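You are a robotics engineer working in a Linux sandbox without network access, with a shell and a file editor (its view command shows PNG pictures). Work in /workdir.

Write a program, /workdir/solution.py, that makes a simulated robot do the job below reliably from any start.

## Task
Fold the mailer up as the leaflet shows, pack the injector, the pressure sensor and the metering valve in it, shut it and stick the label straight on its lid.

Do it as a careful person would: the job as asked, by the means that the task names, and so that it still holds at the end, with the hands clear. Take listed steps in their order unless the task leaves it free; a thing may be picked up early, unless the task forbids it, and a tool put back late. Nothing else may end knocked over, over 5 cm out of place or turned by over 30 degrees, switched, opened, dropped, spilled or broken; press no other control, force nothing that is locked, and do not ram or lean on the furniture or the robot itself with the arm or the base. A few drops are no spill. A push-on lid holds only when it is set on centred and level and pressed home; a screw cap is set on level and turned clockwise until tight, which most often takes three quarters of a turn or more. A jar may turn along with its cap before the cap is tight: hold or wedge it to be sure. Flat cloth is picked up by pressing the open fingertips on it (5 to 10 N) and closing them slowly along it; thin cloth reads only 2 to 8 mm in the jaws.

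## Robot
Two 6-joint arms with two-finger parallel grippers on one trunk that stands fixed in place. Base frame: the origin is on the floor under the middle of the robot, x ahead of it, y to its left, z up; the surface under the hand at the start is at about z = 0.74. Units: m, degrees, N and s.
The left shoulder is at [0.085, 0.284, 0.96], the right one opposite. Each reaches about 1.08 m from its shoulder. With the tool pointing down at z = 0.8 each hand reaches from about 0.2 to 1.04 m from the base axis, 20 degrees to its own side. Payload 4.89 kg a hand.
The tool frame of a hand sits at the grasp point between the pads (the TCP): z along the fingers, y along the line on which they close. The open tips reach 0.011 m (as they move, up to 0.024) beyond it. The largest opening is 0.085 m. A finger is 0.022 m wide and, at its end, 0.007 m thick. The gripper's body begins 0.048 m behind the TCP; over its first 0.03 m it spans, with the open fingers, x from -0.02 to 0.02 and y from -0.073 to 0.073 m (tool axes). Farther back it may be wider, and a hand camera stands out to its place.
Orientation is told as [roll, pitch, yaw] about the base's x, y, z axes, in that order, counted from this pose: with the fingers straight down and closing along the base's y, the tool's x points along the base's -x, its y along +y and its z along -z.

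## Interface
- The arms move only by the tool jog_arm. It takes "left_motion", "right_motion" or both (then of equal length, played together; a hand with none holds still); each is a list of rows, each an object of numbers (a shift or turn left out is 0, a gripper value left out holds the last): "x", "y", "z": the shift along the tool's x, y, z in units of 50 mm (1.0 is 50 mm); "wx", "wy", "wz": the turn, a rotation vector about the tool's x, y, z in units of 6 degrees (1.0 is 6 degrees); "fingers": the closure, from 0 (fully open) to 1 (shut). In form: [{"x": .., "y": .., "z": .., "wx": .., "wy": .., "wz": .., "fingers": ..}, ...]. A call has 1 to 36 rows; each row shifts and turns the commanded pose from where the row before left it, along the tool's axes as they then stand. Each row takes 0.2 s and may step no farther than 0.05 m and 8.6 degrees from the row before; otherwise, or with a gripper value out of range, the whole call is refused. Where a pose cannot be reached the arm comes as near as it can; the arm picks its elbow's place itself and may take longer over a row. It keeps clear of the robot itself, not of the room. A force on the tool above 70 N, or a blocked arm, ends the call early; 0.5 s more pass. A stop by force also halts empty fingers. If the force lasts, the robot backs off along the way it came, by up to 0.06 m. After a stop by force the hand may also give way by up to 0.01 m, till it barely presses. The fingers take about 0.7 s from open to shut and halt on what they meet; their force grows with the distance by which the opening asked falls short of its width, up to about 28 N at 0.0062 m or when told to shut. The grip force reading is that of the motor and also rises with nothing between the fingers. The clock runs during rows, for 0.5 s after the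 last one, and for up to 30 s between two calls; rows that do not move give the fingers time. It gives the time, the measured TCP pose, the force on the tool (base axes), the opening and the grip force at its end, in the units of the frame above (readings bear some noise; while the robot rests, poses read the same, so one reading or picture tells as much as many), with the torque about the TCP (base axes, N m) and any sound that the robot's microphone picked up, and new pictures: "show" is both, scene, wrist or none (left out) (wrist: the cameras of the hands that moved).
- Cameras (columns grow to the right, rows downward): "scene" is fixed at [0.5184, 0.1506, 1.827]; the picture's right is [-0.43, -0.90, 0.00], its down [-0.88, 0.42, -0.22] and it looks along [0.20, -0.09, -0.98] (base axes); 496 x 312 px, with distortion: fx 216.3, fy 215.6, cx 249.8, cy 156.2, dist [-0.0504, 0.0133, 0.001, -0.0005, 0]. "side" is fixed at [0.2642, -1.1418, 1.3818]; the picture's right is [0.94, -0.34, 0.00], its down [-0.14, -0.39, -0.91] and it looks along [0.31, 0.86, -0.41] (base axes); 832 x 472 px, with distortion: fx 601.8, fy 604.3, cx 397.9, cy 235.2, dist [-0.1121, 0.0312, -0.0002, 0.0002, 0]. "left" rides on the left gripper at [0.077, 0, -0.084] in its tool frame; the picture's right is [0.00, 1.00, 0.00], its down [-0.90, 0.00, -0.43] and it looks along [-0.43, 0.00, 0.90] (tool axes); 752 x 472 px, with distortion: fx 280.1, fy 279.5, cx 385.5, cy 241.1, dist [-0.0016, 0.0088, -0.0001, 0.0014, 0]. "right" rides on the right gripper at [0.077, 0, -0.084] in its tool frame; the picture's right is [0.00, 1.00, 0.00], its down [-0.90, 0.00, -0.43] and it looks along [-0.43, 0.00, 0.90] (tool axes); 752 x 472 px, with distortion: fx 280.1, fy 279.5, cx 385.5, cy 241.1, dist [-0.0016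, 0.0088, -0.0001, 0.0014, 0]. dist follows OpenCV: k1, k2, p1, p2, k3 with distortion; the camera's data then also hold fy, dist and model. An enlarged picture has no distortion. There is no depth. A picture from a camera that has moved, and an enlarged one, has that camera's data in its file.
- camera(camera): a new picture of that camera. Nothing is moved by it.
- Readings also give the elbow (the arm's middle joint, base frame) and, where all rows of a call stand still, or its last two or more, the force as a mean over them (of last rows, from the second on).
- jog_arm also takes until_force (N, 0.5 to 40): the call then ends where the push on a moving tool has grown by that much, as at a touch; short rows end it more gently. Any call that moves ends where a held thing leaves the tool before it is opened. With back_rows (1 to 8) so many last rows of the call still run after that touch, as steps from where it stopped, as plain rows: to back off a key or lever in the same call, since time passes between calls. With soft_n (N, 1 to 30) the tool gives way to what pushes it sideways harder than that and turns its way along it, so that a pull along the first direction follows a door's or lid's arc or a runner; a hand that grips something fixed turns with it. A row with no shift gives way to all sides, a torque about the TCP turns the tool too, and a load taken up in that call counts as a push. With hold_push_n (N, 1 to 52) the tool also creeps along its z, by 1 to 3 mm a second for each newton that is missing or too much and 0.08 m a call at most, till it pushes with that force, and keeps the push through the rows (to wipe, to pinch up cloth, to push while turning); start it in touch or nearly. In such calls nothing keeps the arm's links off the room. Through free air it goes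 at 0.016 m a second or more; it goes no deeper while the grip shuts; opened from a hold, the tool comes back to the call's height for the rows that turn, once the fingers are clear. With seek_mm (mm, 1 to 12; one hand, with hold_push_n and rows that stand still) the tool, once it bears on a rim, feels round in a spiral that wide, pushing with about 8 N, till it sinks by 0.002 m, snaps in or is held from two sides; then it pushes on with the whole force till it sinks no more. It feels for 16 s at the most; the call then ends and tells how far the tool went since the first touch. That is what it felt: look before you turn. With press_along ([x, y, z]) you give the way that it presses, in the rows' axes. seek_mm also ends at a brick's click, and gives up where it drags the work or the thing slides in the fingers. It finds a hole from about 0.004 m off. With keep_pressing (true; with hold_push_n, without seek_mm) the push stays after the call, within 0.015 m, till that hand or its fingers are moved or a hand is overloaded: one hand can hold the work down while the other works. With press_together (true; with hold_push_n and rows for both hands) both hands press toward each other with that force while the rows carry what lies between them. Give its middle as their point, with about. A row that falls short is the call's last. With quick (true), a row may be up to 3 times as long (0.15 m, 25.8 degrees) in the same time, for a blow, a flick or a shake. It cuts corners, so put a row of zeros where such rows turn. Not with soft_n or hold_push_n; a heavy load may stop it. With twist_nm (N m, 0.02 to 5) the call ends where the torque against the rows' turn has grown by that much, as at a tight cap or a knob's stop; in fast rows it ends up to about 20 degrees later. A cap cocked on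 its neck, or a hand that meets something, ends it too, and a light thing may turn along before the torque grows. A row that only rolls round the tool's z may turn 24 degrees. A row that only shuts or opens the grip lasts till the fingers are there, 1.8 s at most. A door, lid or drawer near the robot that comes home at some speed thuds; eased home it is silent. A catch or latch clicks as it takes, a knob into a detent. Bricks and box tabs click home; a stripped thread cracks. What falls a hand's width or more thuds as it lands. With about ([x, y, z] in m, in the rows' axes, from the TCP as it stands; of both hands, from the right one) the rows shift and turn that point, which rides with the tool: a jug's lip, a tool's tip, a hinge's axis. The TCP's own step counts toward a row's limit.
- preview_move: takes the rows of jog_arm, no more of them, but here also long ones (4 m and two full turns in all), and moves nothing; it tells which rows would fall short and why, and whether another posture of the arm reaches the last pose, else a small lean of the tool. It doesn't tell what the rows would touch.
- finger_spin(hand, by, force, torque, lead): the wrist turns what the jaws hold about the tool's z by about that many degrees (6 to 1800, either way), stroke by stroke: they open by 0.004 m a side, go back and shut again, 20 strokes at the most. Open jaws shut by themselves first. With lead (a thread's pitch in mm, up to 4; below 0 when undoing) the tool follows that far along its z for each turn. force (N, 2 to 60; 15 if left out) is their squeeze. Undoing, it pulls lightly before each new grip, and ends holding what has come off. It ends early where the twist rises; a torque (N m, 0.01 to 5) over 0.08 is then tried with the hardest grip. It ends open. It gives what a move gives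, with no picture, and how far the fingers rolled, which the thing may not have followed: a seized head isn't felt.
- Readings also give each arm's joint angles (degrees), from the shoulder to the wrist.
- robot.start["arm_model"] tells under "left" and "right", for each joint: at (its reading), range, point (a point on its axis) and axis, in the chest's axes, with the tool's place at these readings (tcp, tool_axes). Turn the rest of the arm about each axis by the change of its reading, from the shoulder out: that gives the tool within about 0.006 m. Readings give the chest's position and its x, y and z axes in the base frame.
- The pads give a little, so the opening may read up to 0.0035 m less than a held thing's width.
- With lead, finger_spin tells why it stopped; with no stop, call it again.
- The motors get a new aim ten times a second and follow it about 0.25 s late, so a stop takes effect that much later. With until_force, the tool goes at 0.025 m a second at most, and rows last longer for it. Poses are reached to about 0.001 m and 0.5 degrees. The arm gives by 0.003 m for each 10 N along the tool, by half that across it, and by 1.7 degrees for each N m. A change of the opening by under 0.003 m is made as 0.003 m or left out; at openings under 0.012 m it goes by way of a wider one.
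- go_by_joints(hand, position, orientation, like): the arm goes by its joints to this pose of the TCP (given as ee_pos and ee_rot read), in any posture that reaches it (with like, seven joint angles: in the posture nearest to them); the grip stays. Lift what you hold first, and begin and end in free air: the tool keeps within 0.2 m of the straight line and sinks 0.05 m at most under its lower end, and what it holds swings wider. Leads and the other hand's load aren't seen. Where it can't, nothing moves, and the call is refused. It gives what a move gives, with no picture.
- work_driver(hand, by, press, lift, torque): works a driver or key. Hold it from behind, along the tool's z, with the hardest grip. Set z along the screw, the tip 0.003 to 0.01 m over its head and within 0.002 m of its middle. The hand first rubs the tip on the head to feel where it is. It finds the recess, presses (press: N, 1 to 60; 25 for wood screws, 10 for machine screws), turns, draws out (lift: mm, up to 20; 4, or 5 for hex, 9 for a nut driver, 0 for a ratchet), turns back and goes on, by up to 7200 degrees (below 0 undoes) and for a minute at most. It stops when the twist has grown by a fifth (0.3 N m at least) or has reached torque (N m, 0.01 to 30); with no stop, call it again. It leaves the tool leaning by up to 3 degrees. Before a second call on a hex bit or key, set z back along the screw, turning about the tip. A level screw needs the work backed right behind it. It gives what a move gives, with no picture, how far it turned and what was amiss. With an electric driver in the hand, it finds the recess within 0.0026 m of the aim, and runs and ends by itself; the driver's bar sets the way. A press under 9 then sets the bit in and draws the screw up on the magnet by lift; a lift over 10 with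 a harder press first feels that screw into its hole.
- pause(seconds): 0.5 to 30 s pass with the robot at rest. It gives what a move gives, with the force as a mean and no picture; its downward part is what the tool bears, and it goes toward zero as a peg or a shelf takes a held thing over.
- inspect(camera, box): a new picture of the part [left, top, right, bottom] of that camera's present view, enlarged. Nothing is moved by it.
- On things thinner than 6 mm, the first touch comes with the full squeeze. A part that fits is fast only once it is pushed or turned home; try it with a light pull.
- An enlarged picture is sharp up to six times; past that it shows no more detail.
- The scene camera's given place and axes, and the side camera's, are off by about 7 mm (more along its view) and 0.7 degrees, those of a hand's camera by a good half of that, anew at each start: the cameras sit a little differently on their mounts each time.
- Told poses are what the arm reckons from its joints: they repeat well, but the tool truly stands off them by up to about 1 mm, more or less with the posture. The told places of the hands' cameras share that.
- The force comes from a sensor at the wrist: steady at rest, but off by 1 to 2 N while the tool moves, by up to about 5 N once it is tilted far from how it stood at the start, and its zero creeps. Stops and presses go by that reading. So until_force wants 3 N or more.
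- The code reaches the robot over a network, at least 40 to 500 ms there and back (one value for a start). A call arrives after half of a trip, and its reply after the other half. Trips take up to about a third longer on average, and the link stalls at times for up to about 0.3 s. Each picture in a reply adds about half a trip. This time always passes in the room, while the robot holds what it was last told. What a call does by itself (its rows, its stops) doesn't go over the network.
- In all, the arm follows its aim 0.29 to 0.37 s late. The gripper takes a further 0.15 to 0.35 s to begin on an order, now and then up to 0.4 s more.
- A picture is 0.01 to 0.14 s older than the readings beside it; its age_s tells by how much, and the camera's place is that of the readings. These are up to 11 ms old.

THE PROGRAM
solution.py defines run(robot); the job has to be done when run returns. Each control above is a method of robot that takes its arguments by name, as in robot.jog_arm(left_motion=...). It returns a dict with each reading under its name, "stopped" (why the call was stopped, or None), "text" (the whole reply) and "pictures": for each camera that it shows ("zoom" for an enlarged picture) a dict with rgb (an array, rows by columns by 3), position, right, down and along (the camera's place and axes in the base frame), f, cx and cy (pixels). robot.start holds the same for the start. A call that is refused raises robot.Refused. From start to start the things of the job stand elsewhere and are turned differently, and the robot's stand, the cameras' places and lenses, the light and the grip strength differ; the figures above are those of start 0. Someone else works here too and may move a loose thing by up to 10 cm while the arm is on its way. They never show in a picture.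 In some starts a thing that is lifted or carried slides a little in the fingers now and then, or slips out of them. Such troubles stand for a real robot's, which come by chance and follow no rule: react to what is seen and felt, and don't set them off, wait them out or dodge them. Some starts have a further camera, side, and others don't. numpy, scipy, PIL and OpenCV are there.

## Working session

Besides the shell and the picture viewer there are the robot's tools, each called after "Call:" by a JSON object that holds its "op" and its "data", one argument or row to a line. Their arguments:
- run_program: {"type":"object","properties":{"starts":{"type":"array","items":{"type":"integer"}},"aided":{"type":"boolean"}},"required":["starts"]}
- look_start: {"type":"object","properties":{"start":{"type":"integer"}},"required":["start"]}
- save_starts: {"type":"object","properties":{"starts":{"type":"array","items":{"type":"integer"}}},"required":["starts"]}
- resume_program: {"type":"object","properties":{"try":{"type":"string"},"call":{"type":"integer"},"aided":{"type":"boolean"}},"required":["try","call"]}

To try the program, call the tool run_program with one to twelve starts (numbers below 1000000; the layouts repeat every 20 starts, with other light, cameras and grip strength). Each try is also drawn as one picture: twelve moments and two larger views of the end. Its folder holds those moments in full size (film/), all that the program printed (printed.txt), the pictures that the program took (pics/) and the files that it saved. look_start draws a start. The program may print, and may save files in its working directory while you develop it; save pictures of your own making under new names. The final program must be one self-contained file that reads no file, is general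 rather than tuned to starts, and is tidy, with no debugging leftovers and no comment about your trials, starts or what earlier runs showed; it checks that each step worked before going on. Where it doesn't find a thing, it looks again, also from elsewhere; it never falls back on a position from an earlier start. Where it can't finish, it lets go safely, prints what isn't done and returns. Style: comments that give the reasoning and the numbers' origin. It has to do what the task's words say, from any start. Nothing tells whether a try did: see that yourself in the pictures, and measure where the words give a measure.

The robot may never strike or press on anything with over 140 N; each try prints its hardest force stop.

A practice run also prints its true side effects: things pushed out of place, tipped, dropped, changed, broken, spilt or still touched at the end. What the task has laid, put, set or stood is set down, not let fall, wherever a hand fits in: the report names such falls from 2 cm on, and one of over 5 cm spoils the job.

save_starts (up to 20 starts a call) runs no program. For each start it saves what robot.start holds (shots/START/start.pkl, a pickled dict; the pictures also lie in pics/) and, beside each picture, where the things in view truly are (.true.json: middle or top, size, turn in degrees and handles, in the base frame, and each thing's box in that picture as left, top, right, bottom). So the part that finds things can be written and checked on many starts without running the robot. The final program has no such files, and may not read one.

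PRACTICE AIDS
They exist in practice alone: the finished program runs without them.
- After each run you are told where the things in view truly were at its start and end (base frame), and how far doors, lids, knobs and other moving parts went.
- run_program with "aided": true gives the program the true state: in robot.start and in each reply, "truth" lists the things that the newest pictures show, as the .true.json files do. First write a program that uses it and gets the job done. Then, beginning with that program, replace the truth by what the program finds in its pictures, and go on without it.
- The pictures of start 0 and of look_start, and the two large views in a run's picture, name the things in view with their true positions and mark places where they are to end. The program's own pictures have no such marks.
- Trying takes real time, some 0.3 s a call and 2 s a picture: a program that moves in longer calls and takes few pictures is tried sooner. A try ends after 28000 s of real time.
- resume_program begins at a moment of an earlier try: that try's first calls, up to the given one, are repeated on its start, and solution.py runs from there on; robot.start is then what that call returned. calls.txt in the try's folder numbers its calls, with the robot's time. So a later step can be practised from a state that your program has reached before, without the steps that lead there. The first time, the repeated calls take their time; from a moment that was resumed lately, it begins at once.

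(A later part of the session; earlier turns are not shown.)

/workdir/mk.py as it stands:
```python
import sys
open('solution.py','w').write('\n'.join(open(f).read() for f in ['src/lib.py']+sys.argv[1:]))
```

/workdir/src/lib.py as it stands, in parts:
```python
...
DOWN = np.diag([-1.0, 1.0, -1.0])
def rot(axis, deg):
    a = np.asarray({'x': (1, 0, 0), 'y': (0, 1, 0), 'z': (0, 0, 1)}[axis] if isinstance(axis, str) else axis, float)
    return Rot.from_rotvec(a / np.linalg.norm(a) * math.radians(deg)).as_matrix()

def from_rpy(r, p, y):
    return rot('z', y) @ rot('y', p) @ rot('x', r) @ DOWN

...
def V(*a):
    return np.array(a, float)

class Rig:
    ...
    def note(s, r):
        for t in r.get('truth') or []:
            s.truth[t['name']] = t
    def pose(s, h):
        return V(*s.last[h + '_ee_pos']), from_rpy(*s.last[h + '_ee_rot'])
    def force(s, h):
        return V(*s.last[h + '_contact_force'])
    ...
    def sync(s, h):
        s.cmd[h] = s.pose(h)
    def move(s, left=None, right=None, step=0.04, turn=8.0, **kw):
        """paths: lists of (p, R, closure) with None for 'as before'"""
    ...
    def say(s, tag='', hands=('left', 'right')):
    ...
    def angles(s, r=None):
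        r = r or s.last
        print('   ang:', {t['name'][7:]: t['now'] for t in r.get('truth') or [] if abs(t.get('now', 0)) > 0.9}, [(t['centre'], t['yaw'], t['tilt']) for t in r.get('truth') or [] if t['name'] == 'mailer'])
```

```bash
cd /workdir; cut -c1-220 runs/006*/printed.txt; ls runs/006*/pics/*.png
```

```text
[touch R] t=13.2 | R [0.6638, -0.2357, 0.7638] [4.1, 0.1, 0.0] e=[0.0, 0.0, 0.0] F=[0.5, 0.3, 0.1] g=0.0 STOP: stopped in row 12 (right hand): the force on the tool changed by as mu 
[edge] t=16.2 | R [0.6642, -0.231, 0.7657] [4.1, 0.0, 0.0] e=[0.0, 0.0, 0.0] F=[0.9, -1.0, 2.6] g=0.0 STOP: stopped in row 12 (right hand): the force on the tool changed by as mu 
[push] t=17.8 | R [0.6639, -0.2304, 0.7658] [4.1, 0.0, 0.0] e=[-0.3, 0.6, 0.1] F=[0.7, -1.2, 3.7] g=0.0 
[lift] t=20.2 | R [0.6639, -0.2233, 0.7721] [4.1, 0.1, 0.0] e=[0.0, 7.1, -1.7] F=[0.1, -0.3, -0.1] g=0.0 
   ang: {} [([0.639, -0.011, 0.741], -90.0, 0)]
[lift] t=22.6 | R [0.6637, -0.2137, 0.7798] [4.1, 0.1, 0.0] e=[-0.2, 9.6, -0.3] F=[0.3, -0.2, 0.2] g=0.0 
   ang: {} [([0.639, -0.011, 0.741], -90.0, 0)]
[lift] t=24.9 | R [0.6644, -0.205, 0.7882] [3.9, -0.4, 0.0] e=[0.7, 8.7, 0.4] F=[1.1, 0.1, -0.3] g=0.0 
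   ang: {} [([0.639, -0.011, 0.741], -90.0, 0)]
[touch R] t=29.0 | R [0.6631, -0.2361, 0.7642] [3.7, 0.3, 0.0] e=[0.0, 0.0, 0.0] F=[0.9, 0.2, 0.3] g=0.0 STOP: stopped in row 9 (right hand): the force on the tool changed by as muc 
[edge] t=30.9 | R [0.6638, -0.2339, 0.7643] [3.7, 0.3, 0.0] e=[0.0, 0.0, 0.0] F=[1.3, -0.4, 0.1] g=0.0 STOP: stopped in row 7 (right hand): the force on the tool changed by as muc 
[push] t=32.5 | R [0.664, -0.2304, 0.7659] [3.6, 0.2, 0.0] e=[0.2, 3.5, 1.6] F=[1.7, -2.4, 4.3] g=0.0 
[lift] t=34.9 | R [0.6632, -0.2183, 0.7721] [4.1, -0.1, 0.0] e=[-0.8, 12.1, -1.8] F=[0.8, -0.6, -0.4] g=0.0 
   ang: {} [([0.639, -0.011, 0.741], -90.0, 0)]
[lift] t=37.2 | R [0.6636, -0.2043, 0.7798] [4.1, -0.1, 0.0] e=[0.4, 14.0, -0.3] F=[0.4, -0.7, 0.5] g=0.0 
   ang: {} [([0.639, -0.011, 0.741], -90.0, 0)]
[lift] t=39.6 | R [0.6632, -0.1895, 0.7881] [4.3, 0.3, 0.0] e=[-0.4, 14.8, 0.3] F=[0.6, -0.3, -0.2] g=0.0 
   ang: {} [([0.639, -0.011, 0.741], -90.0, 0)]
runs/006_start3/pics/005_side.png
runs/006_start3/pics/015_zoom.png
runs/006_start3/pics/026_zoom.png
```

```bash
cd /workdir; cat > src/e2.py <<'E'
def run(robot):
    g = Rig(robot)
    o = V(0.639, -0.0105, 0.74); B = rot('z', -90)
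    P = lambda u, v, z: o + B @ V(u, v, z) / 1000
    def trial(name, RR, grip, off):
        # off: leading tip point in tool axes
        tcp = lambda p: p - RR @ off
        g.move(right=[(g.cmd['right'][0] + V(0, 0, 0.03), None, grip), (tcp(P(218, 25, 40)), RR), (tcp(P(218, 25, 3)), RR), ()])
        g.move(right=[(tcp(P(218, 25, -8)), RR)], step=0.0007, until_force=4); g.say(name + ' touch', 'right')
        for i in range(4):
            p = g.cmd['right'][0]
            g.move(right=[(p + B @ V(-0.002 if i else -0.003, 0, 0), RR)]); g.say('edge', 'right')
            if g.force('right')[1] < -6: break
        g.sync('right')
        for i in range(2):
            p = g.cmd['right'][0]
            g.move(right=[(p + V(0, 0, 0.008), RR)], step=0.002, hold_push_n=5, press_along=(RR.T @ B @ V(-1, 0, 0)).tolist()); g.say('lift', 'right'); g.angles(); g.sync('right')
    robot.camera(camera='side')
    trial('side face', from_rpy(0, 0, 90), 1, V(-0.011, 0, 0.024))
    trial('back face', from_rpy(0, 0, 0), 1, V(0, 0.007, 0.024))
    trial('pad face', from_rpy(5, 0, 0), 0, V(0, -0.0425, 0.011))
    g.move(right=[(g.cmd['right'][0] + V(0, 0, 0.03), None, 1), (P(100, -70, 60), from_rpy(45, 0, 0))], left=[(P(-40, 0, 50), None), (P(-40, 0, 80), None)])
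    g.move(left=[(P(20, 0, 70), from_rpy(-45, 0, 0))], right=[(P(70, -10, 60), from_rpy(45, 0, 0), 0.8)]); g.say('look')
    robot.camera(camera='left')
    robot.inspect(camera='left', box=[200, 130, 460, 300])
E
python3 mk.py src/e2.py
```

```text
(no output)
```

Call:
{"op": "resume_program", "data": {
  "try": "005_start3",
  "call": 3,
  "aided": true
}}

```text
start 3: the program ran to its end; ended at 49 s after 26 calls; force stops 0; side effects: none; picture: runs/007_start3/film.png
truly, at the start (base frame, m): mailer middle [0.639, -0.01, 0.741], turned -90.0 degrees; injector middle [0.6, 0.29, 0.75], turned -108.0 degrees; mailer inside top [0.643, -0.01, 0.743], turned -90.0 degrees; pressure sensor middle [0.748, 0.36, 0.752], turned -87.0 degrees; metering valve middle [0.754, 0.174, 0.751], turned 171.0 degrees; label middle [0.682, -0.4, 0.816], turned -100.0 degrees; mailer right wall top middle [0.639, -0.17, 0.741], turned to 0.0 degrees (shut 90.0, open 0.0); mailer right front ear middle [0.565, -0.132, 0.741], turned to -0.0 degrees (shut 90.0, open 0.0); mailer right inner wall middle [0.64, -0.199, 0.741], turned to 0.0 degrees (shut 90.0, open 0.0); mailer right outer wall middle [0.639, -0.14, 0.741], turned to -0.0 degrees (shut 90.0, open 0.0); mailer right back ear middle [0.713, -0.131, 0.741], turned to 0.0 degrees (shut 90.0, open 0.0); mailer front wall middle [0.563, -0.011, 0.741], turned to 0.0 degrees (shut 90.0, open 0.0); mailer left inner wall middle [0.638, 0.178, 0.741], turned to 0.0 degrees (shut 90.0, open 0.0); mailer left wall top middle [0.638, 0.149, 0.741], turned to -0.0 degrees (shut 90.0, open 0.0); mailer right lid wing middle [0.789, -0.121, 0.741], turned to 0.0 degrees (shut 90.0, open 0.0); mailer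 back wall middle [0.714, -0.01, 0.741], turned to -0.0 degrees (shut 90.0, open 0.0)
truly, at the end (base frame, m): mailer middle [0.639, -0.009, 0.742], turned -90.0 degrees; injector middle [0.6, 0.29, 0.75], turned -108.0 degrees; mailer inside top [0.643, -0.009, 0.743], turned -90.0 degrees; pressure sensor middle [0.748, 0.36, 0.752], turned -87.0 degrees; metering valve middle [0.754, 0.174, 0.751], turned 171.0 degrees; label middle [0.682, -0.4, 0.816], turned -100.0 degrees; mailer right outer wall middle [0.64, -0.139, 0.742], turned to -0.1 degrees (shut 90.0, open 0.0); mailer front wall middle [0.564, -0.01, 0.742], turned to 0.0 degrees (shut 90.0, open 0.0); mailer back wall middle [0.715, -0.009, 0.742], turned to -0.0 degrees (shut 90.0, open 0.0); mailer right front ear middle [0.566, -0.131, 0.742], turned to 0.0 degrees (shut 90.0, open 0.0); mailer right wall top middle [0.64, -0.169, 0.742], turned to 0.6 degrees (shut 90.0, open 0.0); mailer right back ear middle [0.714, -0.13, 0.742], turned to 0.0 degrees (shut 90.0, open 0.0); mailer right inner wall middle [0.64, -0.198, 0.742], turned to 0.8 degrees (shut 90.0, open 0.0); mailer left outer wall middle [0.639, 0.121, 0.742], turned to 0.0 degrees (shut 90.0, open 0.0); mailer lid middle [0.789, -0.008, 0.742], turned to -0.0 degrees (shut 90.0, open 0.0); mailer left front ear middle [0.565, 0.111, 0.742], turned to 0.0 degrees (shut 90.0, open 0.0)
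truly, parts that move: mailer right wall top turns from 90 (shut) to 0 (open) degrees: 0 at the start, 0 to 4.3 on the way, 0.6 at the end; mailer right front ear turns from 90 (shut) to 0 (open) degrees: -0 at the start, -0 to -0 on the way, 0 at the end; mailer right inner wall turns from 90 (shut) to 0 (open) degrees: 0 at the start, 0 to 3.9 on the way, 0.8 at the end; mailer right outer wall turns from 90 (shut) to 0 (open) degrees: -0 at the start, -0.1 to 4.9 on the way, -0.1 at the end; mailer right back ear turns from 90 (shut) to 0 (open) degrees: 0 at the start, 0 to 0 on the way, 0 at the end; mailer front wall turns from 90 (shut) to 0 (open) degrees: 0 at the start, 0 to 0 on the way, 0 at the end; mailer left inner wall turns from 90 (shut) to 0 (open) degrees: 0 at the start, 0 to 0 on the way, 0 at the end; mailer left wall top turns from 90 (shut) to 0 (open) degrees: -0 at the start, -0 to -0 on the way, -0 at the end
1] g=0.0 
   ang: {'right inner wall': 1.1, 'right wall top': 1.4, 'right outer wall': 3.0} [([0.639, -0.01, 0.741], -90.0, 0)]
[lift] t=21.4 | R [0.6642, -0.234, 0.7795] [0.1, -0.1, 90.4] e=[0.1, 0.8, -0.6] F=[2.4, -3.0, -0.1] g=0.0 
   ang: {'right inner wall': 3.5, 'right wall top': 4.0, 'right outer wall': 4.5} [([0.639, -0.01, 0.741], -90.0, 0)]
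[back face touch] t=27.5 | R [0.6628, -0.2338, 0.7637] [0.0, 0.1, 0.0] e=[0.0, 0.0, 0.0] F=[0.0, 0.0, 0.3] g=0.0 STOP: stopped in row 8 (right hand): the force on the tool changed by as muc 
[edge] t=28.5 | R [0.6636, -0.2306, 0.7637] [-0.1, 0.1, 0.0] e=[0.8, 0.2, 0.0] F=[0.1, -0.7, 1.6] g=0.0 
[edge] t=29.4 | R [0.6636, -0.2301, 0.7639] [-0.2, 0.1, 0.0] e=[0.8, -1.3, 0.2] F=[2.3, -3.0, 0.2] g=0.0 
[edge] t=30.4 | R [0.6637, -0.229, 0.7639] [-0.4, 0.1, -0.1] e=[0.9, -2.2, 0.2] F=[1.3, -7.7, 0.3] g=0.0 
[lift] t=32.0 | R [0.6635, -0.2289, 0.7715] [0.0, 0.2, -0.1] e=[-0.2, 0.1, -0.4] F=[1.3, -5.6, 0.3] g=0.0 
   ang: {'right inner wall': 1.9, 'right wall top': 2.2, 'right outer wall': 2.8} [([0.639, -0.009, 0.741], -90.0, 0)]
[lift] t=33.6 | R [0.6636, -0.2277, 0.7791] [0.1, -0.1, -0.1] e=[0.1, 1.2, -0.4] F=[0.4, -4.9, -0.2] g=0.0 
   ang: {'right inner wall': 3.8, 'right wall top': 4.2, 'right outer wall': 4.9} [([0.639, -0.009, 0.741], -90.0, 0)]
[pad face touch] t=38.0 | R [0.6643, -0.1866, 0.7549] [5.3, -0.1, 0.4] e=[0.0, 0.0, 0.0] F=[1.0, 0.5, 1.0] g=0.0853 STOP: stopped in row 10 (right hand): the force on the tool changed by as mu 
[edge] t=39.0 | R [0.664, -0.1835, 0.7549] [5.2, -0.1, -0.1] e=[-0.3, 0.1, 0.0] F=[0.5, -1.5, 1.9] g=0.0853 
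[edge] t=40.0 | R [0.6641, -0.1818, 0.7547] [5.1, -0.2, -0.1] e=[-0.2, -0.2, -0.2] F=[1.3, -3.4, 2.0] g=0.0853 
[edge] t=40.9 | R [0.6641, -0.1816, 0.7547] [5.1, -0.1, -0.1] e=[-0.2, -2.0, -0.2] F=[0.8, -7.4, 0.1] g=0.0853 
[lift] t=42.5 | R [0.664, -0.1813, 0.7628] [4.7, 0.1, 0.0] e=[-0.1, 0.3, 0.1] F=[-0.4, -2.1, -0.6] g=0.0853 
   ang: {'right wall top': 1.9, 'right inner wall': 1.6, 'right outer wall': 3.3} [([0.639, -0.009, 0.741], -90.0, 0)]
[lift] t=44.0 | R [0.6642, -0.1803, 0.7706] [5.3, 0.2, 0.0] e=[0.2, 1.0, -0.2] F=[0.3, -3.8, -0.5] g=0.0853 
   ang: {'right inner wall': 3.9, 'right wall top': 4.3, 'right outer wall': 4.7} [([0.639, -0.009, 0.741], -90.0, 0)]
[look] t=48.0 | L [0.6389, -0.03, 0.8041] [-45.0, 0.0, -0.2] e=[-0.1, 0.5, -5.9] F=[-0.3, 1.8, 2.3] g=0.0 | R [0.6297, -0.0796, 0.7998] [44.9, 0.0, -0.1] e=[0.7, 0.9, -0.2] F=[0.4, -0.2, -0.6] g=0.0168
```

```bash
cd /workdir; cut -c1-150 runs/007*/printed.txt | head -22; ls runs/007*/pics/*.png
```

```text
[side face touch] t=15.3 | R [0.6636, -0.2391, 0.7636] [-0.2, 0.0, 90.1] e=[0.0, 0.0, 0.0] F=[0.6, 0.4, 0.5] g=0.0 STOP: stopped in row 9 (right hand)
[edge] t=16.4 | R [0.6642, -0.2361, 0.764] [0.1, -0.2, 89.7] e=[0.6, 0.0, 0.4] F=[0.0, 0.0, 0.3] g=0.0 
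[edge] t=17.3 | R [0.6639, -0.2358, 0.7638] [0.1, -0.2, 89.6] e=[0.3, -1.7, 0.2] F=[0.5, -3.1, 1.2] g=0.0 
[edge] t=18.3 | R [0.6643, -0.2353, 0.7641] [0.1, 0.2, 89.6] e=[0.7, -3.2, 0.5] F=[0.3, -8.1, 0.1] g=0.0 
[lift] t=19.9 | R [0.6641, -0.2348, 0.7721] [-0.3, 0.0, 90.0] e=[-0.2, 0.5, 0.0] F=[1.4, -3.3, 0.1] g=0.0 
   ang: {'right inner wall': 1.1, 'right wall top': 1.4, 'right outer wall': 3.0} [([0.639, -0.01, 0.741], -90.0, 0)]
[lift] t=21.4 | R [0.6642, -0.234, 0.7795] [0.1, -0.1, 90.4] e=[0.1, 0.8, -0.6] F=[2.4, -3.0, -0.1] g=0.0 
   ang: {'right inner wall': 3.5, 'right wall top': 4.0, 'right outer wall': 4.5} [([0.639, -0.01, 0.741], -90.0, 0)]
[back face touch] t=27.5 | R [0.6628, -0.2338, 0.7637] [0.0, 0.1, 0.0] e=[0.0, 0.0, 0.0] F=[0.0, 0.0, 0.3] g=0.0 STOP: stopped in row 8 (right hand): 
[edge] t=28.5 | R [0.6636, -0.2306, 0.7637] [-0.1, 0.1, 0.0] e=[0.8, 0.2, 0.0] F=[0.1, -0.7, 1.6] g=0.0 
[edge] t=29.4 | R [0.6636, -0.2301, 0.7639] [-0.2, 0.1, 0.0] e=[0.8, -1.3, 0.2] F=[2.3, -3.0, 0.2] g=0.0 
[edge] t=30.4 | R [0.6637, -0.229, 0.7639] [-0.4, 0.1, -0.1] e=[0.9, -2.2, 0.2] F=[1.3, -7.7, 0.3] g=0.0 
[lift] t=32.0 | R [0.6635, -0.2289, 0.7715] [0.0, 0.2, -0.1] e=[-0.2, 0.1, -0.4] F=[1.3, -5.6, 0.3] g=0.0 
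   ang: {'right inner wall': 1.9, 'right wall top': 2.2, 'right outer wall': 2.8} [([0.639, -0.009, 0.741], -90.0, 0)]
[lift] t=33.6 | R [0.6636, -0.2277, 0.7791] [0.1, -0.1, -0.1] e=[0.1, 1.2, -0.4] F=[0.4, -4.9, -0.2] g=0.0 
   ang: {'right inner wall': 3.8, 'right wall top': 4.2, 'right outer wall': 4.9} [([0.639, -0.009, 0.741], -90.0, 0)]
[pad face touch] t=38.0 | R [0.6643, -0.1866, 0.7549] [5.3, -0.1, 0.4] e=[0.0, 0.0, 0.0] F=[1.0, 0.5, 1.0] g=0.0853 STOP: stopped in row 10 (right han
[edge] t=39.0 | R [0.664, -0.1835, 0.7549] [5.2, -0.1, -0.1] e=[-0.3, 0.1, 0.0] F=[0.5, -1.5, 1.9] g=0.0853 
[edge] t=40.0 | R [0.6641, -0.1818, 0.7547] [5.1, -0.2, -0.1] e=[-0.2, -0.2, -0.2] F=[1.3, -3.4, 2.0] g=0.0853 
[edge] t=40.9 | R [0.6641, -0.1816, 0.7547] [5.1, -0.1, -0.1] e=[-0.2, -2.0, -0.2] F=[0.8, -7.4, 0.1] g=0.0853 
[lift] t=42.5 | R [0.664, -0.1813, 0.7628] [4.7, 0.1, 0.0] e=[-0.1, 0.3, 0.1] F=[-0.4, -2.1, -0.6] g=0.0853 
   ang: {'right wall top': 1.9, 'right inner wall': 1.6, 'right outer wall': 3.3} [([0.639, -0.009, 0.741], -90.0, 0)]
runs/007_start3/pics/005_side.png
runs/007_start3/pics/035_left.png
runs/007_start3/pics/036_zoom.png
```

View /workdir/runs/007_start3/pics/035_left.png

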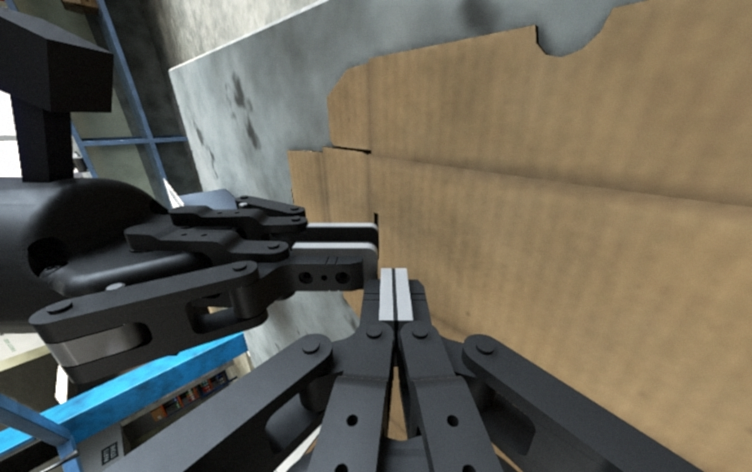

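View /workdir/runs/007_start3/film/11_49s.png

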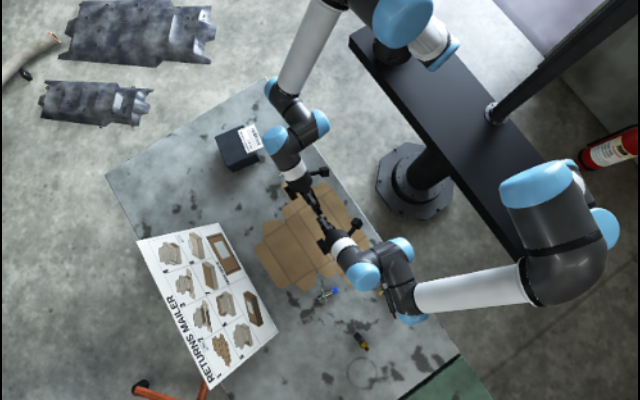

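```bash
cd /workdir
cat > src/e3.py <<'E'
def run(robot):
    g = Rig(robot)
    m = g.truth['mailer']; o = V(m['centre'][0], m['centre'][1], 0.74); B = rot('z', m['yaw'])
    P = lambda u, v, z: o + B @ V(u, v, z) / 1000
    Bz = rot('z', m['yaw'] + 90)
    RL = Bz @ from_rpy(-35, 0, 0); RR = Bz @ DOWN
    L = lambda u, v, z: (P(u, v, z) - RL @ V(0, 0.007, 0.0237), RL, 1)
    Rr = lambda u, v, z: (P(u, v, z) - RR @ V(-0.011, 0, 0.0237), RR, 1)
    g.move(left=[L(-60, 20, 100), L(-60, 20, 6)], right=[Rr(55, -106, 100), Rr(55, -106, 3)]); g.say('above')
    g.move(left=[(), (), (), (), (), ()], hold_push_n=22, press_along=(RL.T @ V(0, 0, -1)).tolist(), keep_pressing=True); g.say('press L')
    g.move(right=[Rr(55, -106, 0), Rr(55, -106, -0.3), Rr(55, -102, -0.3), Rr(55, -99.5, -0.3), ()]); g.say('edge', 'right')
    arc = [Rr(55, -49 - 50.5 * math.cos(math.radians(a)), 52 * math.sin(math.radians(a)) - 0.3) for a in range(5, 41, 5)]
    g.move(right=arc); g.say('arc', 'right'); g.angles()
    def fold(a):
        z = 33 if a <= 120 else 48 * math.sin(math.radians(a))
        v = -49 - (52 * math.cos(math.radians(a)) if a < 90 else z / math.tan(math.radians(a))) - 1.5
        g.move(right=[Rr(55, v, z)], step=0.01); g.say(f'fold {a}', 'right'); g.angles()
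        g.move(right=[Rr(55, v - 10, 33), Rr(55, -110, 33)], step=0.02); g.angles()
        g.move(right=[(), ()]); g.angles()
    fold(60); fold(90); fold(120)
    robot.camera(camera='side')
    fold(150)
    g.note(robot.pause(seconds=3)); print({k: v['now'] for k, v in g.truth.items() if 'now' in v})
    robot.inspect(camera='side', box=[250, 100, 650, 340])
E
python3 mk.py src/e3.py
```

```text
(no output)
```

Call:
{"op": "run_program", "data": {
  "starts": [14],
  "aided": true
}}

```text
start 14: the program ran to its end; ended at 34 s after 19 calls; force stops 0; side effects: wp box is still touched; picture: runs/008_start14/film.png
truly, at the start (base frame, m): mailer middle [0.715, -0.007, 0.741], turned -85.0 degrees; injector middle [0.649, 0.325, 0.75], turned -84.0 degrees; mailer inside top [0.719, -0.007, 0.743], turned -85.0 degrees; pressure sensor middle [0.802, 0.307, 0.752], turned -74.0 degrees; metering valve middle [0.89, 0.216, 0.751], turned -115.0 degrees; label middle [0.722, -0.403, 0.816], turned -114.0 degrees; mailer right front ear middle [0.651, -0.134, 0.741], turned to -0.0 degrees (shut 90.0, open 0.0); mailer right inner wall middle [0.73, -0.195, 0.741], turned to 0.0 degrees (shut 90.0, open 0.0); mailer right wall top middle [0.728, -0.167, 0.741], turned to 0.0 degrees (shut 90.0, open 0.0); mailer right outer wall middle [0.725, -0.137, 0.741], turned to -0.0 degrees (shut 90.0, open 0.0); mailer front wall middle [0.64, -0.013, 0.741], turned to 0.0 degrees (shut 90.0, open 0.0); mailer right back ear middle [0.798, -0.122, 0.741], turned to 0.0 degrees (shut 90.0, open 0.0); label feeder middle [0.77, -0.424, 0.777], turned -114.0 degrees; mailer left inner wall middle [0.7, 0.181, 0.741], turned to 0.0 degrees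 (shut 90.0, open 0.0); mailer left wall top middle [0.702, 0.152, 0.741], turned to -0.0 degrees (shut 90.0, open 0.0); mailer left outer wall middle [0.704, 0.122, 0.741], turned to -0.0 degrees (shut 90.0, open 0.0)
truly, at the end (base frame, m): mailer middle [0.716, -0.007, 0.741], turned -85.0 degrees; injector middle [0.649, 0.325, 0.75], turned -84.0 degrees; mailer inside top [0.72, -0.007, 0.743], turned -85.0 degrees; pressure sensor middle [0.802, 0.307, 0.752], turned -74.0 degrees; metering valve middle [0.89, 0.216, 0.751], turned -115.0 degrees; label middle [0.722, -0.403, 0.816], turned -114.0 degrees; mailer left outer wall middle [0.705, 0.122, 0.742], turned to 0.0 degrees (shut 90.0, open 0.0); mailer left back ear middle [0.78, 0.12, 0.742], turned to 0.0 degrees (shut 90.0, open 0.0); mailer back wall middle [0.792, -0.001, 0.742], turned to 0.0 degrees (shut 90.0, open 0.0); mailer front wall middle [0.641, -0.014, 0.742], turned to 1.0 degrees (shut 90.0, open 0.0); mailer left wall top middle [0.703, 0.152, 0.742], turned to -0.0 degrees (shut 90.0, open 0.0); mailer right front ear middle [0.653, -0.134, 0.742], turned to 0.0 degrees (shut 90.0, open 0.0); mailer left front ear middle [0.632, 0.107, 0.742], turned to 0.0 degrees (shut 90.0, open 0.0); mailer left inner wall middle [0.7, 0.181, 0.742], turned to -0.0 degrees (shut 90.0, open 0.0); mailer left lid wing middle [0.856, 0.116, 0.742], turned to 0.0 degrees (shut 90.0, open 0.0); mailer lid middle [0.865, 0.006, 0.742], turned to -0.0 degrees (shut 90.0, open 0.0)
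truly, parts that move: mailer right front ear turns from 90 (shut) to 0 (open) degrees: -0 at the start, -0 to -0 on the way, 0 at the end; mailer right inner wall turns from 90 (shut) to 0 (open) degrees: 0 at the start, 0 to 0 on the way, 0 at the end; mailer right wall top turns from 90 (shut) to 0 (open) degrees: 0 at the start, 0 to 0 on the way, -0 at the end; mailer right outer wall turns from 90 (shut) to 0 (open) degrees: -0 at the start, -0 to -0 on the way, 0 at the end; mailer front wall turns from 90 (shut) to 0 (open) degrees: 0 at the start, 0 to 1 on the way, 1 at the end; mailer right back ear turns from 90 (shut) to 0 (open) degrees: 0 at the start, 0 to 0 on the way, 0 at the end; mailer left inner wall turns from 90 (shut) to 0 (open) degrees: 0 at the start, 0 to 0 on the way, -0 at the end; mailer left wall top turns from 90 (shut) to 0 (open) degrees: -0 at the start, -0 to -0 on the way, -0 at the end
[above] t=3.0 | L [0.729, 0.0622, 0.7695] [-35.0, -0.1, 5.1] e=[-0.0, -0.1, 0.1] F=[0.1, -1.5, 1.3] g=0.0 | R [0.6033, -0.0721, 0.7667] [0.0, 0.1, 5.0] e=[0.1, -0.1, 0.0] F=[-0.3, -0.1, 0.0] g=0.0 
[press L] t=5.1 | L [0.7291, 0.0625, 0.7629] [-35.4, -0.2, 5.0] e=[0.1, 0.2, -6.5] F=[-5.5, -0.8, 21.3] g=0.0 | R [0.6025, -0.0718, 0.7674] [0.1, 0.0, 5.0] e=[-0.7, 0.2, 0.7] F=[-0.6, -0.2, 0.2] g=0.0 
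[edge] t=6.9 | R [0.6078, -0.0712, 0.764] [0.1, 0.1, 5.0] e=[-1.9, 0.2, 0.6] F=[-3.2, -0.2, 1.2] g=0.0 
[arc] t=9.4 | R [0.6205, -0.0702, 0.797] [0.1, 0.1, 5.0] e=[-1.0, 0.2, 0.2] F=[-0.6, 0.2, -0.2] g=0.0 
   ang: {'front wall': 1.0} [([0.716, -0.007, 0.741], -85.0, 0)]
[fold 60] t=10.6 | R [0.6319, -0.0693, 0.7968] [0.1, 0.0, 5.0] e=[-0.7, 0.1, 0.1] F=[-0.4, 0.0, -0.1] g=0.0 
   ang: {'front wall': 1.0} [([0.716, -0.007, 0.741], -85.0, 0)]
   ang: {'front wall': 1.0} [([0.716, -0.007, 0.741], -85.0, 0)]
   ang: {'front wall': 1.0} [([0.716, -0.007, 0.741], -85.0, 0)]
[fold 90] t=15.4 | R [0.6578, -0.067, 0.7968] [0.1, 0.1, 5.0] e=[-0.7, 0.2, 0.1] F=[-0.6, -0.7, -0.5] g=0.0 
   ang: {'front wall': 1.0} [([0.716, -0.007, 0.741], -85.0, 0)]
   ang: {'front wall': 1.0} [([0.716, -0.007, 0.741], -85.0, 0)]
   ang: {'front wall': 1.0} [([0.716, -0.007, 0.741], -85.0, 0)]
[fold 120] t=20.7 | R [0.6768, -0.0648, 0.7973] [0.1, 0.1, 5.0] e=[-0.7, 0.7, 0.6] F=[-0.2, 0.4, 0.1] g=0.0 
   ang: {'front wall': 1.0} [([0.716, -0.007, 0.741], -85.0, 0)]
   ang: {'front wall': 1.0} [([0.716, -0.007, 0.741], -85.0, 0)]
   ang: {'front wall': 1.0} [([0.716, -0.007, 0.741], -85.0, 0)]
[fold 150] t=27.1 | R [0.6993, -0.063, 0.788] [0.1, 0.1, 5.0] e=[-0.6, 0.5, 0.3] F=[-1.0, 0.0, -0.1] g=0.0 
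   ang: {'front wall': 1.0} [([0.716, -0.007, 0.741], -85.0, 0)]
   ang: {'front wall': 1.0} [([0.716, -0.007, 0.741], -85.0, 0)]
   ang: {'front wall': 1.0} [([0.716, -0.007, 0.741], -85.0, 0)]
{'mailer right front ear': 0.0, 'mailer right inner wall': 0.0, 'mailer right wall top': -0.0, 'mailer right outer wall': 0.0, 'mailer front wall': 1.0, 'mailer right back ear': 0.0, 'mailer left inner wall': -0.0, 'mailer left wall top': -0.0, 'mailer left outer wall': 0.0, 'mailer left back ear': 0.0, 'mailer back wall': 0.0, 'mailer left front ear': 0.0, 'mailer left lid wing': 0.0, 'mailer lid': -0.0}
```

```bash
cd /workdir; cut -c1-230 runs/008*/printed.txt | head -12; ls runs/008*/pics/*.png
```

```text
[above] t=3.0 | L [0.729, 0.0622, 0.7695] [-35.0, -0.1, 5.1] e=[-0.0, -0.1, 0.1] F=[0.1, -1.5, 1.3] g=0.0 | R [0.6033, -0.0721, 0.7667] [0.0, 0.1, 5.0] e=[0.1, -0.1, 0.0] F=[-0.3, -0.1, 0.0] g=0.0 
[press L] t=5.1 | L [0.7291, 0.0625, 0.7629] [-35.4, -0.2, 5.0] e=[0.1, 0.2, -6.5] F=[-5.5, -0.8, 21.3] g=0.0 | R [0.6025, -0.0718, 0.7674] [0.1, 0.0, 5.0] e=[-0.7, 0.2, 0.7] F=[-0.6, -0.2, 0.2] g=0.0 
[edge] t=6.9 | R [0.6078, -0.0712, 0.764] [0.1, 0.1, 5.0] e=[-1.9, 0.2, 0.6] F=[-3.2, -0.2, 1.2] g=0.0 
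[arc] t=9.4 | R [0.6205, -0.0702, 0.797] [0.1, 0.1, 5.0] e=[-1.0, 0.2, 0.2] F=[-0.6, 0.2, -0.2] g=0.0 
   ang: {'front wall': 1.0} [([0.716, -0.007, 0.741], -85.0, 0)]
[fold 60] t=10.6 | R [0.6319, -0.0693, 0.7968] [0.1, 0.0, 5.0] e=[-0.7, 0.1, 0.1] F=[-0.4, 0.0, -0.1] g=0.0 
   ang: {'front wall': 1.0} [([0.716, -0.007, 0.741], -85.0, 0)]
   ang: {'front wall': 1.0} [([0.716, -0.007, 0.741], -85.0, 0)]
   ang: {'front wall': 1.0} [([0.716, -0.007, 0.741], -85.0, 0)]
[fold 90] t=15.4 | R [0.6578, -0.067, 0.7968] [0.1, 0.1, 5.0] e=[-0.7, 0.2, 0.1] F=[-0.6, -0.7, -0.5] g=0.0 
   ang: {'front wall': 1.0} [([0.716, -0.007, 0.741], -85.0, 0)]
   ang: {'front wall': 1.0} [([0.716, -0.007, 0.741], -85.0, 0)]
runs/008_start14/pics/000_left.png
runs/008_start14/pics/000_right.png
runs/008_start14/pics/000_scene.png
runs/008_start14/pics/000_side.png
runs/008_start14/pics/018_side.png
runs/008_start14/pics/024_zoom.png
```

```bash
cd /workdir; cat > src/e3.py <<'E'
def run(robot):
    g = Rig(robot)
    o = V(0.715, -0.007, 0.74); B = rot('z', -85)
    P = lambda u, v, z: o + B @ V(u, v, z) / 1000
    Bz = rot('z', 5)
    RL = Bz @ from_rpy(-35, 0, 0); RR = Bz @ DOWN
    Rr = lambda u, v, z: (P(u, v, z) - RR @ V(-0.011, 0, 0.0237), RR, 1)
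    g.move(left=[(), (), (), ()], hold_push_n=32, press_along=(RL.T @ V(0, 0, -1)).tolist(), keep_pressing=True); g.say('press L')
    g.move(right=[Rr(55, -106, 0), Rr(55, -106, -0.6), Rr(55, -102, -0.6), Rr(55, -98.5, -0.6), ()]); g.say('edge', 'right')
    along = (RR.T @ B @ V(0, 1, 0)).tolist()
    g.move(right=[(), (), (), ()], hold_push_n=9, press_along=along); g.say('push', 'right')
    pos = lambda a: B @ V(0, -52 * math.cos(math.radians(a)), 52 * math.sin(math.radians(a))) / 1000
    for a0 in (0, 12, 24):
        g.sync('right'); p = g.cmd['right'][0]
        g.move(right=[(p + pos(a0 + k) - pos(a0), RR) for k in (3, 6, 9, 12)] + [(), ()], hold_push_n=9 if a0 < 20 else 5, press_along=along); g.say('arc', 'right'); g.angles()
    g.move(right=[(), ()]); g.sync('right'); g.say('free', 'right')
    if g.truth['mailer front wall']['now'] < 20: return
    def fold(a):
        z = 30 if a <= 120 else 48 * math.sin(math.radians(a))
        v = -49 - (52 * math.cos(math.radians(a)) if a < 90 else z / math.tan(math.radians(a))) - 1.5
        g.move(right=[Rr(55, v, z), (), ()], step=0.01); g.say(f'fold {a}', 'right'); g.angles()
        g.move(right=[Rr(55, v - 10, z), Rr(55, -105, 15)], step=0.02); g.angles()
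    fold(60); fold(90); fold(120)
    robot.camera(camera='side')
    fold(150)
    g.note(robot.pause(seconds=3)); print(g.truth['mailer front wall']['now'])
E
python3 mk.py src/e3.py
```

```text
(no output)
```

Call:
{"op": "resume_program", "data": {
  "try": "008_start14",
  "call": 2,
  "aided": true
}}

```text
start 14: the program ran to its end; ended at 18 s after 7 calls; force stops 0; side effects: wp box is still touched; picture: runs/009_start14/film.png
truly, at the start (base frame, m): mailer middle [0.715, -0.007, 0.741], turned -85.0 degrees; injector middle [0.649, 0.325, 0.75], turned -84.0 degrees; mailer inside top [0.719, -0.007, 0.743], turned -85.0 degrees; pressure sensor middle [0.802, 0.307, 0.752], turned -74.0 degrees; metering valve middle [0.89, 0.216, 0.751], turned -115.0 degrees; label middle [0.722, -0.403, 0.816], turned -114.0 degrees; mailer right front ear middle [0.651, -0.134, 0.741], turned to -0.0 degrees (shut 90.0, open 0.0); mailer right inner wall middle [0.73, -0.195, 0.741], turned to 0.0 degrees (shut 90.0, open 0.0); mailer right wall top middle [0.728, -0.167, 0.741], turned to 0.0 degrees (shut 90.0, open 0.0); mailer right outer wall middle [0.725, -0.137, 0.741], turned to -0.0 degrees (shut 90.0, open 0.0); mailer front wall middle [0.64, -0.013, 0.741], turned to 0.0 degrees (shut 90.0, open 0.0); mailer right back ear middle [0.798, -0.122, 0.741], turned to 0.0 degrees (shut 90.0, open 0.0); label feeder middle [0.77, -0.424, 0.777], turned -114.0 degrees; mailer left inner wall middle [0.7, 0.181, 0.741], turned to 0.0 degrees (shut 90.0, open 0.0); mailer left wall top middle [0.702, 0.152, 0.741], turned to -0.0 degrees (shut 90.0, open 0.0); mailer left outer wall middle [0.704, 0.122, 0.741], turned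 to -0.0 degrees (shut 90.0, open 0.0)
truly, at the end (base frame, m): mailer middle [0.718, -0.007, 0.741], turned -85.0 degrees; injector middle [0.649, 0.325, 0.75], turned -84.0 degrees; mailer inside top [0.722, -0.007, 0.743], turned -85.0 degrees; pressure sensor middle [0.802, 0.307, 0.752], turned -74.0 degrees; metering valve middle [0.89, 0.216, 0.751], turned -115.0 degrees; label middle [0.722, -0.403, 0.816], turned -114.0 degrees; mailer left outer wall middle [0.705, 0.122, 0.742], turned to 0.1 degrees (shut 90.0, open 0.0); mailer front wall middle [0.643, -0.014, 0.742], turned to 1.2 degrees (shut 90.0, open 0.0); mailer left back ear middle [0.78, 0.12, 0.742], turned to 0.0 degrees (shut 90.0, open 0.0); mailer right front ear middle [0.655, -0.135, 0.742], turned to 0.0 degrees (shut 90.0, open 0.0); mailer back wall middle [0.793, 0.0, 0.741], turned to 0.0 degrees (shut 90.0, open 0.0); mailer left wall top middle [0.702, 0.152, 0.742], turned to -0.0 degrees (shut 90.0, open 0.0); mailer left front ear middle [0.632, 0.106, 0.742], turned to 0.0 degrees (shut 90.0, open 0.0); mailer right outer wall middle [0.73, -0.136, 0.742], turned to 0.1 degrees (shut 90.0, open 0.0); mailer left inner wall middle [0.7, 0.181, 0.742], turned to -0.0 degrees (shut 90.0, open 0.0); mailer left lid wing middle [0.856, 0.118, 0.742], turned to 0.0 degrees (shut 90.0, open 0.0)
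truly, parts that move: mailer right front ear turns from 90 (shut) to 0 (open) degrees: -0 at the start, -0 to -0 on the way, 0 at the end; mailer right inner wall turns from 90 (shut) to 0 (open) degrees: 0 at the start, 0 to 0 on the way, 0 at the end; mailer right wall top turns from 90 (shut) to 0 (open) degrees: 0 at the start, 0 to 0 on the way, 0 at the end; mailer right outer wall turns from 90 (shut) to 0 (open) degrees: -0 at the start, -0 to 0.1 on the way, 0.1 at the end; mailer front wall turns from 90 (shut) to 0 (open) degrees: 0 at the start, 0 to 1.2 on the way, 1.2 at the end; mailer right back ear turns from 90 (shut) to 0 (open) degrees: 0 at the start, 0 to 0 on the way, 0 at the end; mailer left inner wall turns from 90 (shut) to 0 (open) degrees: 0 at the start, 0 to 0 on the way, -0 at the end; mailer left wall top turns from 90 (shut) to 0 (open) degrees: -0 at the start, -0 to -0 on the way, -0 at the end
[press L] t=6.7 | L [0.7291, 0.0623, 0.763] [-35.6, -0.2, 5.0] e=[0.1, 0.0, 0.0] F=[-8.2, -0.8, 31.7] g=0.0 | R [0.6023, -0.072, 0.7673] [0.1, 0.0, 5.0] e=[-0.2, 0.0, 0.2] F=[-0.4, -0.1, 0.2] g=0.0 
[edge] t=8.6 | R [0.6091, -0.0715, 0.764] [0.0, 0.3, 5.0] e=[-1.6, -0.2, 0.9] F=[-7.5, -3.1, 2.6] g=0.0 
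[push] t=10.2 | R [0.6094, -0.0715, 0.764] [-0.1, 0.4, 5.0] e=[-1.3, -0.2, 0.9] F=[-7.7, -3.8, 3.0] g=0.0 
[arc] t=12.2 | R [0.6162, -0.0707, 0.7742] [0.1, -0.4, 5.0] e=[5.7, 0.7, -0.6] F=[-0.6, 0.3, 0.5] g=0.0 
   ang: {'front wall': 1.2} [([0.717, -0.007, 0.741], -85.0, 0)]
[arc] t=14.3 | R [0.634, -0.0689, 0.7841] [0.1, -0.4, 5.0] e=[14.5, 1.5, -0.4] F=[-0.2, 0.5, -0.2] g=0.0 
   ang: {'front wall': 1.2} [([0.718, -0.007, 0.741], -85.0, 0)]
[arc] t=16.4 | R [0.6468, -0.0678, 0.7937] [-0.1, 0.3, 5.0] e=[7.4, 0.6, 0.2] F=[-0.6, 0.1, -0.3] g=0.0 
   ang: {'front wall': 1.2} [([0.718, -0.007, 0.741], -85.0, 0)]
[free] t=17.6 | R [0.6468, -0.0678, 0.7938] [-0.1, 0.3, 5.0] e=[0.0, 0.0, 0.0] F=[-0.6, 0.0, -0.2] g=0.0
```

```bash
cd /workdir; cat > src/e3.py <<'E'
def run(robot):
    g = Rig(robot)
    o = V(0.715, -0.007, 0.74); B = rot('z', -85)
    P = lambda u, v, z: o + B @ V(u, v, z) / 1000
    Bz = rot('z', 5)
    RL = Bz @ from_rpy(-35, 0, 0); RR = Bz @ from_rpy(0, 3, 0)
    Rr = lambda u, v, z: (P(u, v, z) - RR @ V(-0.011, 0, 0.0237), RR, 1)
    g.move(left=[(), (), (), ()], hold_push_n=45, press_along=(RL.T @ V(0, 0, -1)).tolist(), keep_pressing=True)
    g.move(right=[Rr(30, -106, 3), Rr(30, -106, -0.2), Rr(30, -102, -0.2), Rr(30, -97, -0.2), (), ()]); g.say('edge', 'right')
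    for z in (1, 2, 3, 4, 6, 9, 13):
        g.move(right=[Rr(30, -97 + z * z / 104 + z * 0.1, z), (), ()]); print(z, g.force('right'), g.pose('right')[0], g.truth['mailer front wall']['now'])
    g.angles()
E
python3 mk.py src/e3.py
```

```text
(no output)
```

Call:
{"op": "resume_program", "data": {
  "try": "008_start14",
  "call": 2,
  "aided": true
}}

```text
start 14: the program ran to its end; ended at 20 s after 9 calls; force stops 0; side effects: wp box is still touched; picture: runs/010_start14/film.png
truly, at the start (base frame, m): mailer middle [0.715, -0.007, 0.741], turned -85.0 degrees; injector middle [0.649, 0.325, 0.75], turned -84.0 degrees; mailer inside top [0.719, -0.007, 0.743], turned -85.0 degrees; pressure sensor middle [0.802, 0.307, 0.752], turned -74.0 degrees; metering valve middle [0.89, 0.216, 0.751], turned -115.0 degrees; label middle [0.722, -0.403, 0.816], turned -114.0 degrees; mailer right front ear middle [0.651, -0.134, 0.741], turned to -0.0 degrees (shut 90.0, open 0.0); mailer right inner wall middle [0.73, -0.195, 0.741], turned to 0.0 degrees (shut 90.0, open 0.0); mailer right wall top middle [0.728, -0.167, 0.741], turned to 0.0 degrees (shut 90.0, open 0.0); mailer right outer wall middle [0.725, -0.137, 0.741], turned to -0.0 degrees (shut 90.0, open 0.0); mailer front wall middle [0.64, -0.013, 0.741], turned to 0.0 degrees (shut 90.0, open 0.0); mailer right back ear middle [0.798, -0.122, 0.741], turned to 0.0 degrees (shut 90.0, open 0.0); label feeder middle [0.77, -0.424, 0.777], turned -114.0 degrees; mailer left inner wall middle [0.7, 0.181, 0.741], turned to 0.0 degrees (shut 90.0, open 0.0); mailer left wall top middle [0.702, 0.152, 0.741], turned to -0.0 degrees (shut 90.0, open 0.0); mailer left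 outer wall middle [0.704, 0.122, 0.741], turned to -0.0 degrees (shut 90.0, open 0.0)
truly, at the end (base frame, m): mailer middle [0.718, -0.007, 0.741], turned -84.0 degrees; injector middle [0.649, 0.325, 0.75], turned -84.0 degrees; mailer inside top [0.722, -0.007, 0.743], turned -84.0 degrees; pressure sensor middle [0.802, 0.307, 0.752], turned -74.0 degrees; metering valve middle [0.89, 0.216, 0.751], turned -115.0 degrees; label middle [0.722, -0.403, 0.816], turned -114.0 degrees; mailer front wall middle [0.643, -0.014, 0.742], turned to 0.2 degrees (shut 90.0, open 0.0); mailer left outer wall middle [0.705, 0.122, 0.742], turned to 0.1 degrees (shut 90.0, open 0.0); mailer left back ear middle [0.78, 0.121, 0.742], turned to 0.1 degrees (shut 90.0, open 0.0); mailer back wall middle [0.793, 0.0, 0.742], turned to 0.0 degrees (shut 90.0, open 0.0); mailer left wall top middle [0.702, 0.152, 0.742], turned to -0.0 degrees (shut 90.0, open 0.0); mailer right front ear middle [0.656, -0.135, 0.742], turned to 0.0 degrees (shut 90.0, open 0.0); mailer left front ear middle [0.632, 0.106, 0.742], turned to 0.0 degrees (shut 90.0, open 0.0); mailer left inner wall middle [0.7, 0.181, 0.742], turned to -0.0 degrees (shut 90.0, open 0.0); mailer left lid wing middle [0.856, 0.118, 0.742], turned to 0.0 degrees (shut 90.0, open 0.0); mailer lid middle [0.867, 0.007, 0.742], turned to -0.0 degrees (shut 90.0, open 0.0)
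truly, parts that move: mailer right front ear turns from 90 (shut) to 0 (open) degrees: -0 at the start, -0 to -0 on the way, 0 at the end; mailer right inner wall turns from 90 (shut) to 0 (open) degrees: 0 at the start, 0 to 0 on the way, 0 at the end; mailer right wall top turns from 90 (shut) to 0 (open) degrees: 0 at the start, 0 to 0 on the way, 0 at the end; mailer right outer wall turns from 90 (shut) to 0 (open) degrees: -0 at the start, -0 to -0 on the way, 0 at the end; mailer front wall turns from 90 (shut) to 0 (open) degrees: 0 at the start, 0 to 7.6 on the way, 0.2 at the end; mailer right back ear turns from 90 (shut) to 0 (open) degrees: 0 at the start, 0 to 0 on the way, 0 at the end; mailer left inner wall turns from 90 (shut) to 0 (open) degrees: 0 at the start, 0 to 0 on the way, -0 at the end; mailer left wall top turns from 90 (shut) to 0 (open) degrees: -0 at the start, -0 to -0 on the way, -0 at the end
[edge] t=8.8 | R [0.6088, -0.0463, 0.7646] [-0.2, 3.4, 5.0] e=[-2.5, -0.1, 0.6] F=[-8.1, -3.1, 3.6] g=0.0 
1 [-7.7 -1.7  0.5] [ 0.609  -0.0464  0.7646] 0.0
2 [-5.6 -2.1 -0.8] [ 0.6091 -0.0463  0.7651] 0.6
3 [-7.5 -1.2 -1.2] [ 0.6093 -0.0466  0.7663] 2.0
4 [-5.8 -2.2 -1.4] [ 0.6094 -0.0464  0.7669] 2.7
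6 [-6.9 -2.  -2.2] [ 0.61   -0.0464  0.7691] 4.9
9 [-6.5 -1.5 -2.9] [ 0.6104 -0.0465  0.7717] 7.6
13 [-0.8  0.2 -0.3] [ 0.6141 -0.0456  0.7772] 0.2
   ang: {} [([0.718, -0.007, 0.741], -84.0, 0)]
```

```bash
cd /workdir
cat > src/e3.py <<'E'
def run(robot):
    g = Rig(robot)
    o = V(0.715, -0.007, 0.74); B = rot('z', -85)
    P = lambda u, v, z: o + B @ V(u, v, z) / 1000
    Bz = rot('z', 5)
    RL = Bz @ from_rpy(-35, 0, 0); RR = Bz @ from_rpy(-2, 0, 0); RT = Bz @ from_rpy(45, 0, 0)
    Rr = lambda u, v, z, R=RR: (P(u, v, z) - R @ V(0, 0.007, 0.0237), R, 1)
    T = lambda u, v, z: (P(u, v, z) - RT @ V(0, 0.007, 0.0237), RT, 1)
    robot.camera(camera='side')
    g.move(left=[(), (), (), ()], hold_push_n=35, press_along=(RL.T @ V(0, 0, -1)).tolist(), keep_pressing=True)
    g.move(right=[Rr(55, -106, 25), Rr(220, 22, 25), Rr(220, 22, 3), Rr(220, 22, -0.2), Rr(214, 22, -0.2), Rr(210.5, 22, -0.2), (), ()]); g.say('edge', 'right')
    along = (RR.T @ B @ V(-1, 0, 0)).tolist()
    pos = lambda z: B @ V(math.sqrt(85 ** 2 - z * z), 0, z) / 1000
    for z0 in (0, 15, 30, 45):
        g.sync('right'); p = g.cmd['right'][0] + B @ V(-0.0015, 0, 0)
        g.move(right=[(p + pos(z0 + k) - pos(z0), RR) for k in (0, 3, 6, 9, 12, 15)] + [(), ()], hold_push_n=5, press_along=along); g.say('arc', 'right'); g.angles()
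    g.sync('right'); p = g.cmd['right'][0]
    g.move(right=[(p + B @ V(0.04, 0, 0), RR), T(230, 0, 60), T(230, 0, 12)]); g.angles()
    t = g.truth
    if t['mailer right outer wall']['now'] < 8: return
    g.move(right=[T(170, 0, 12), T(140, 0, 14), T(130, 0, 30), ()], step=0.02); g.angles()
    for a in (90, 120, 150):
        z = 40 * math.sin(math.radians(a)); u = 103.6 + 40 * math.cos(math.radians(a)) + 2
        g.move(right=[T(u, 0, z + 3), (), ()], step=0.01); g.say(f'fold {a}', 'right'); g.angles()
        g.move(right=[T(110, 0, 45), T(150, 0, 30)], step=0.02); g.angles()
    g.note(robot.pause(seconds=3)); print(g.truth['mailer right outer wall']['now'])
    robot.inspect(camera='side', box=[250, 100, 650, 340])
E
python3 mk.py src/e3.py
```

```text
(no output)
```

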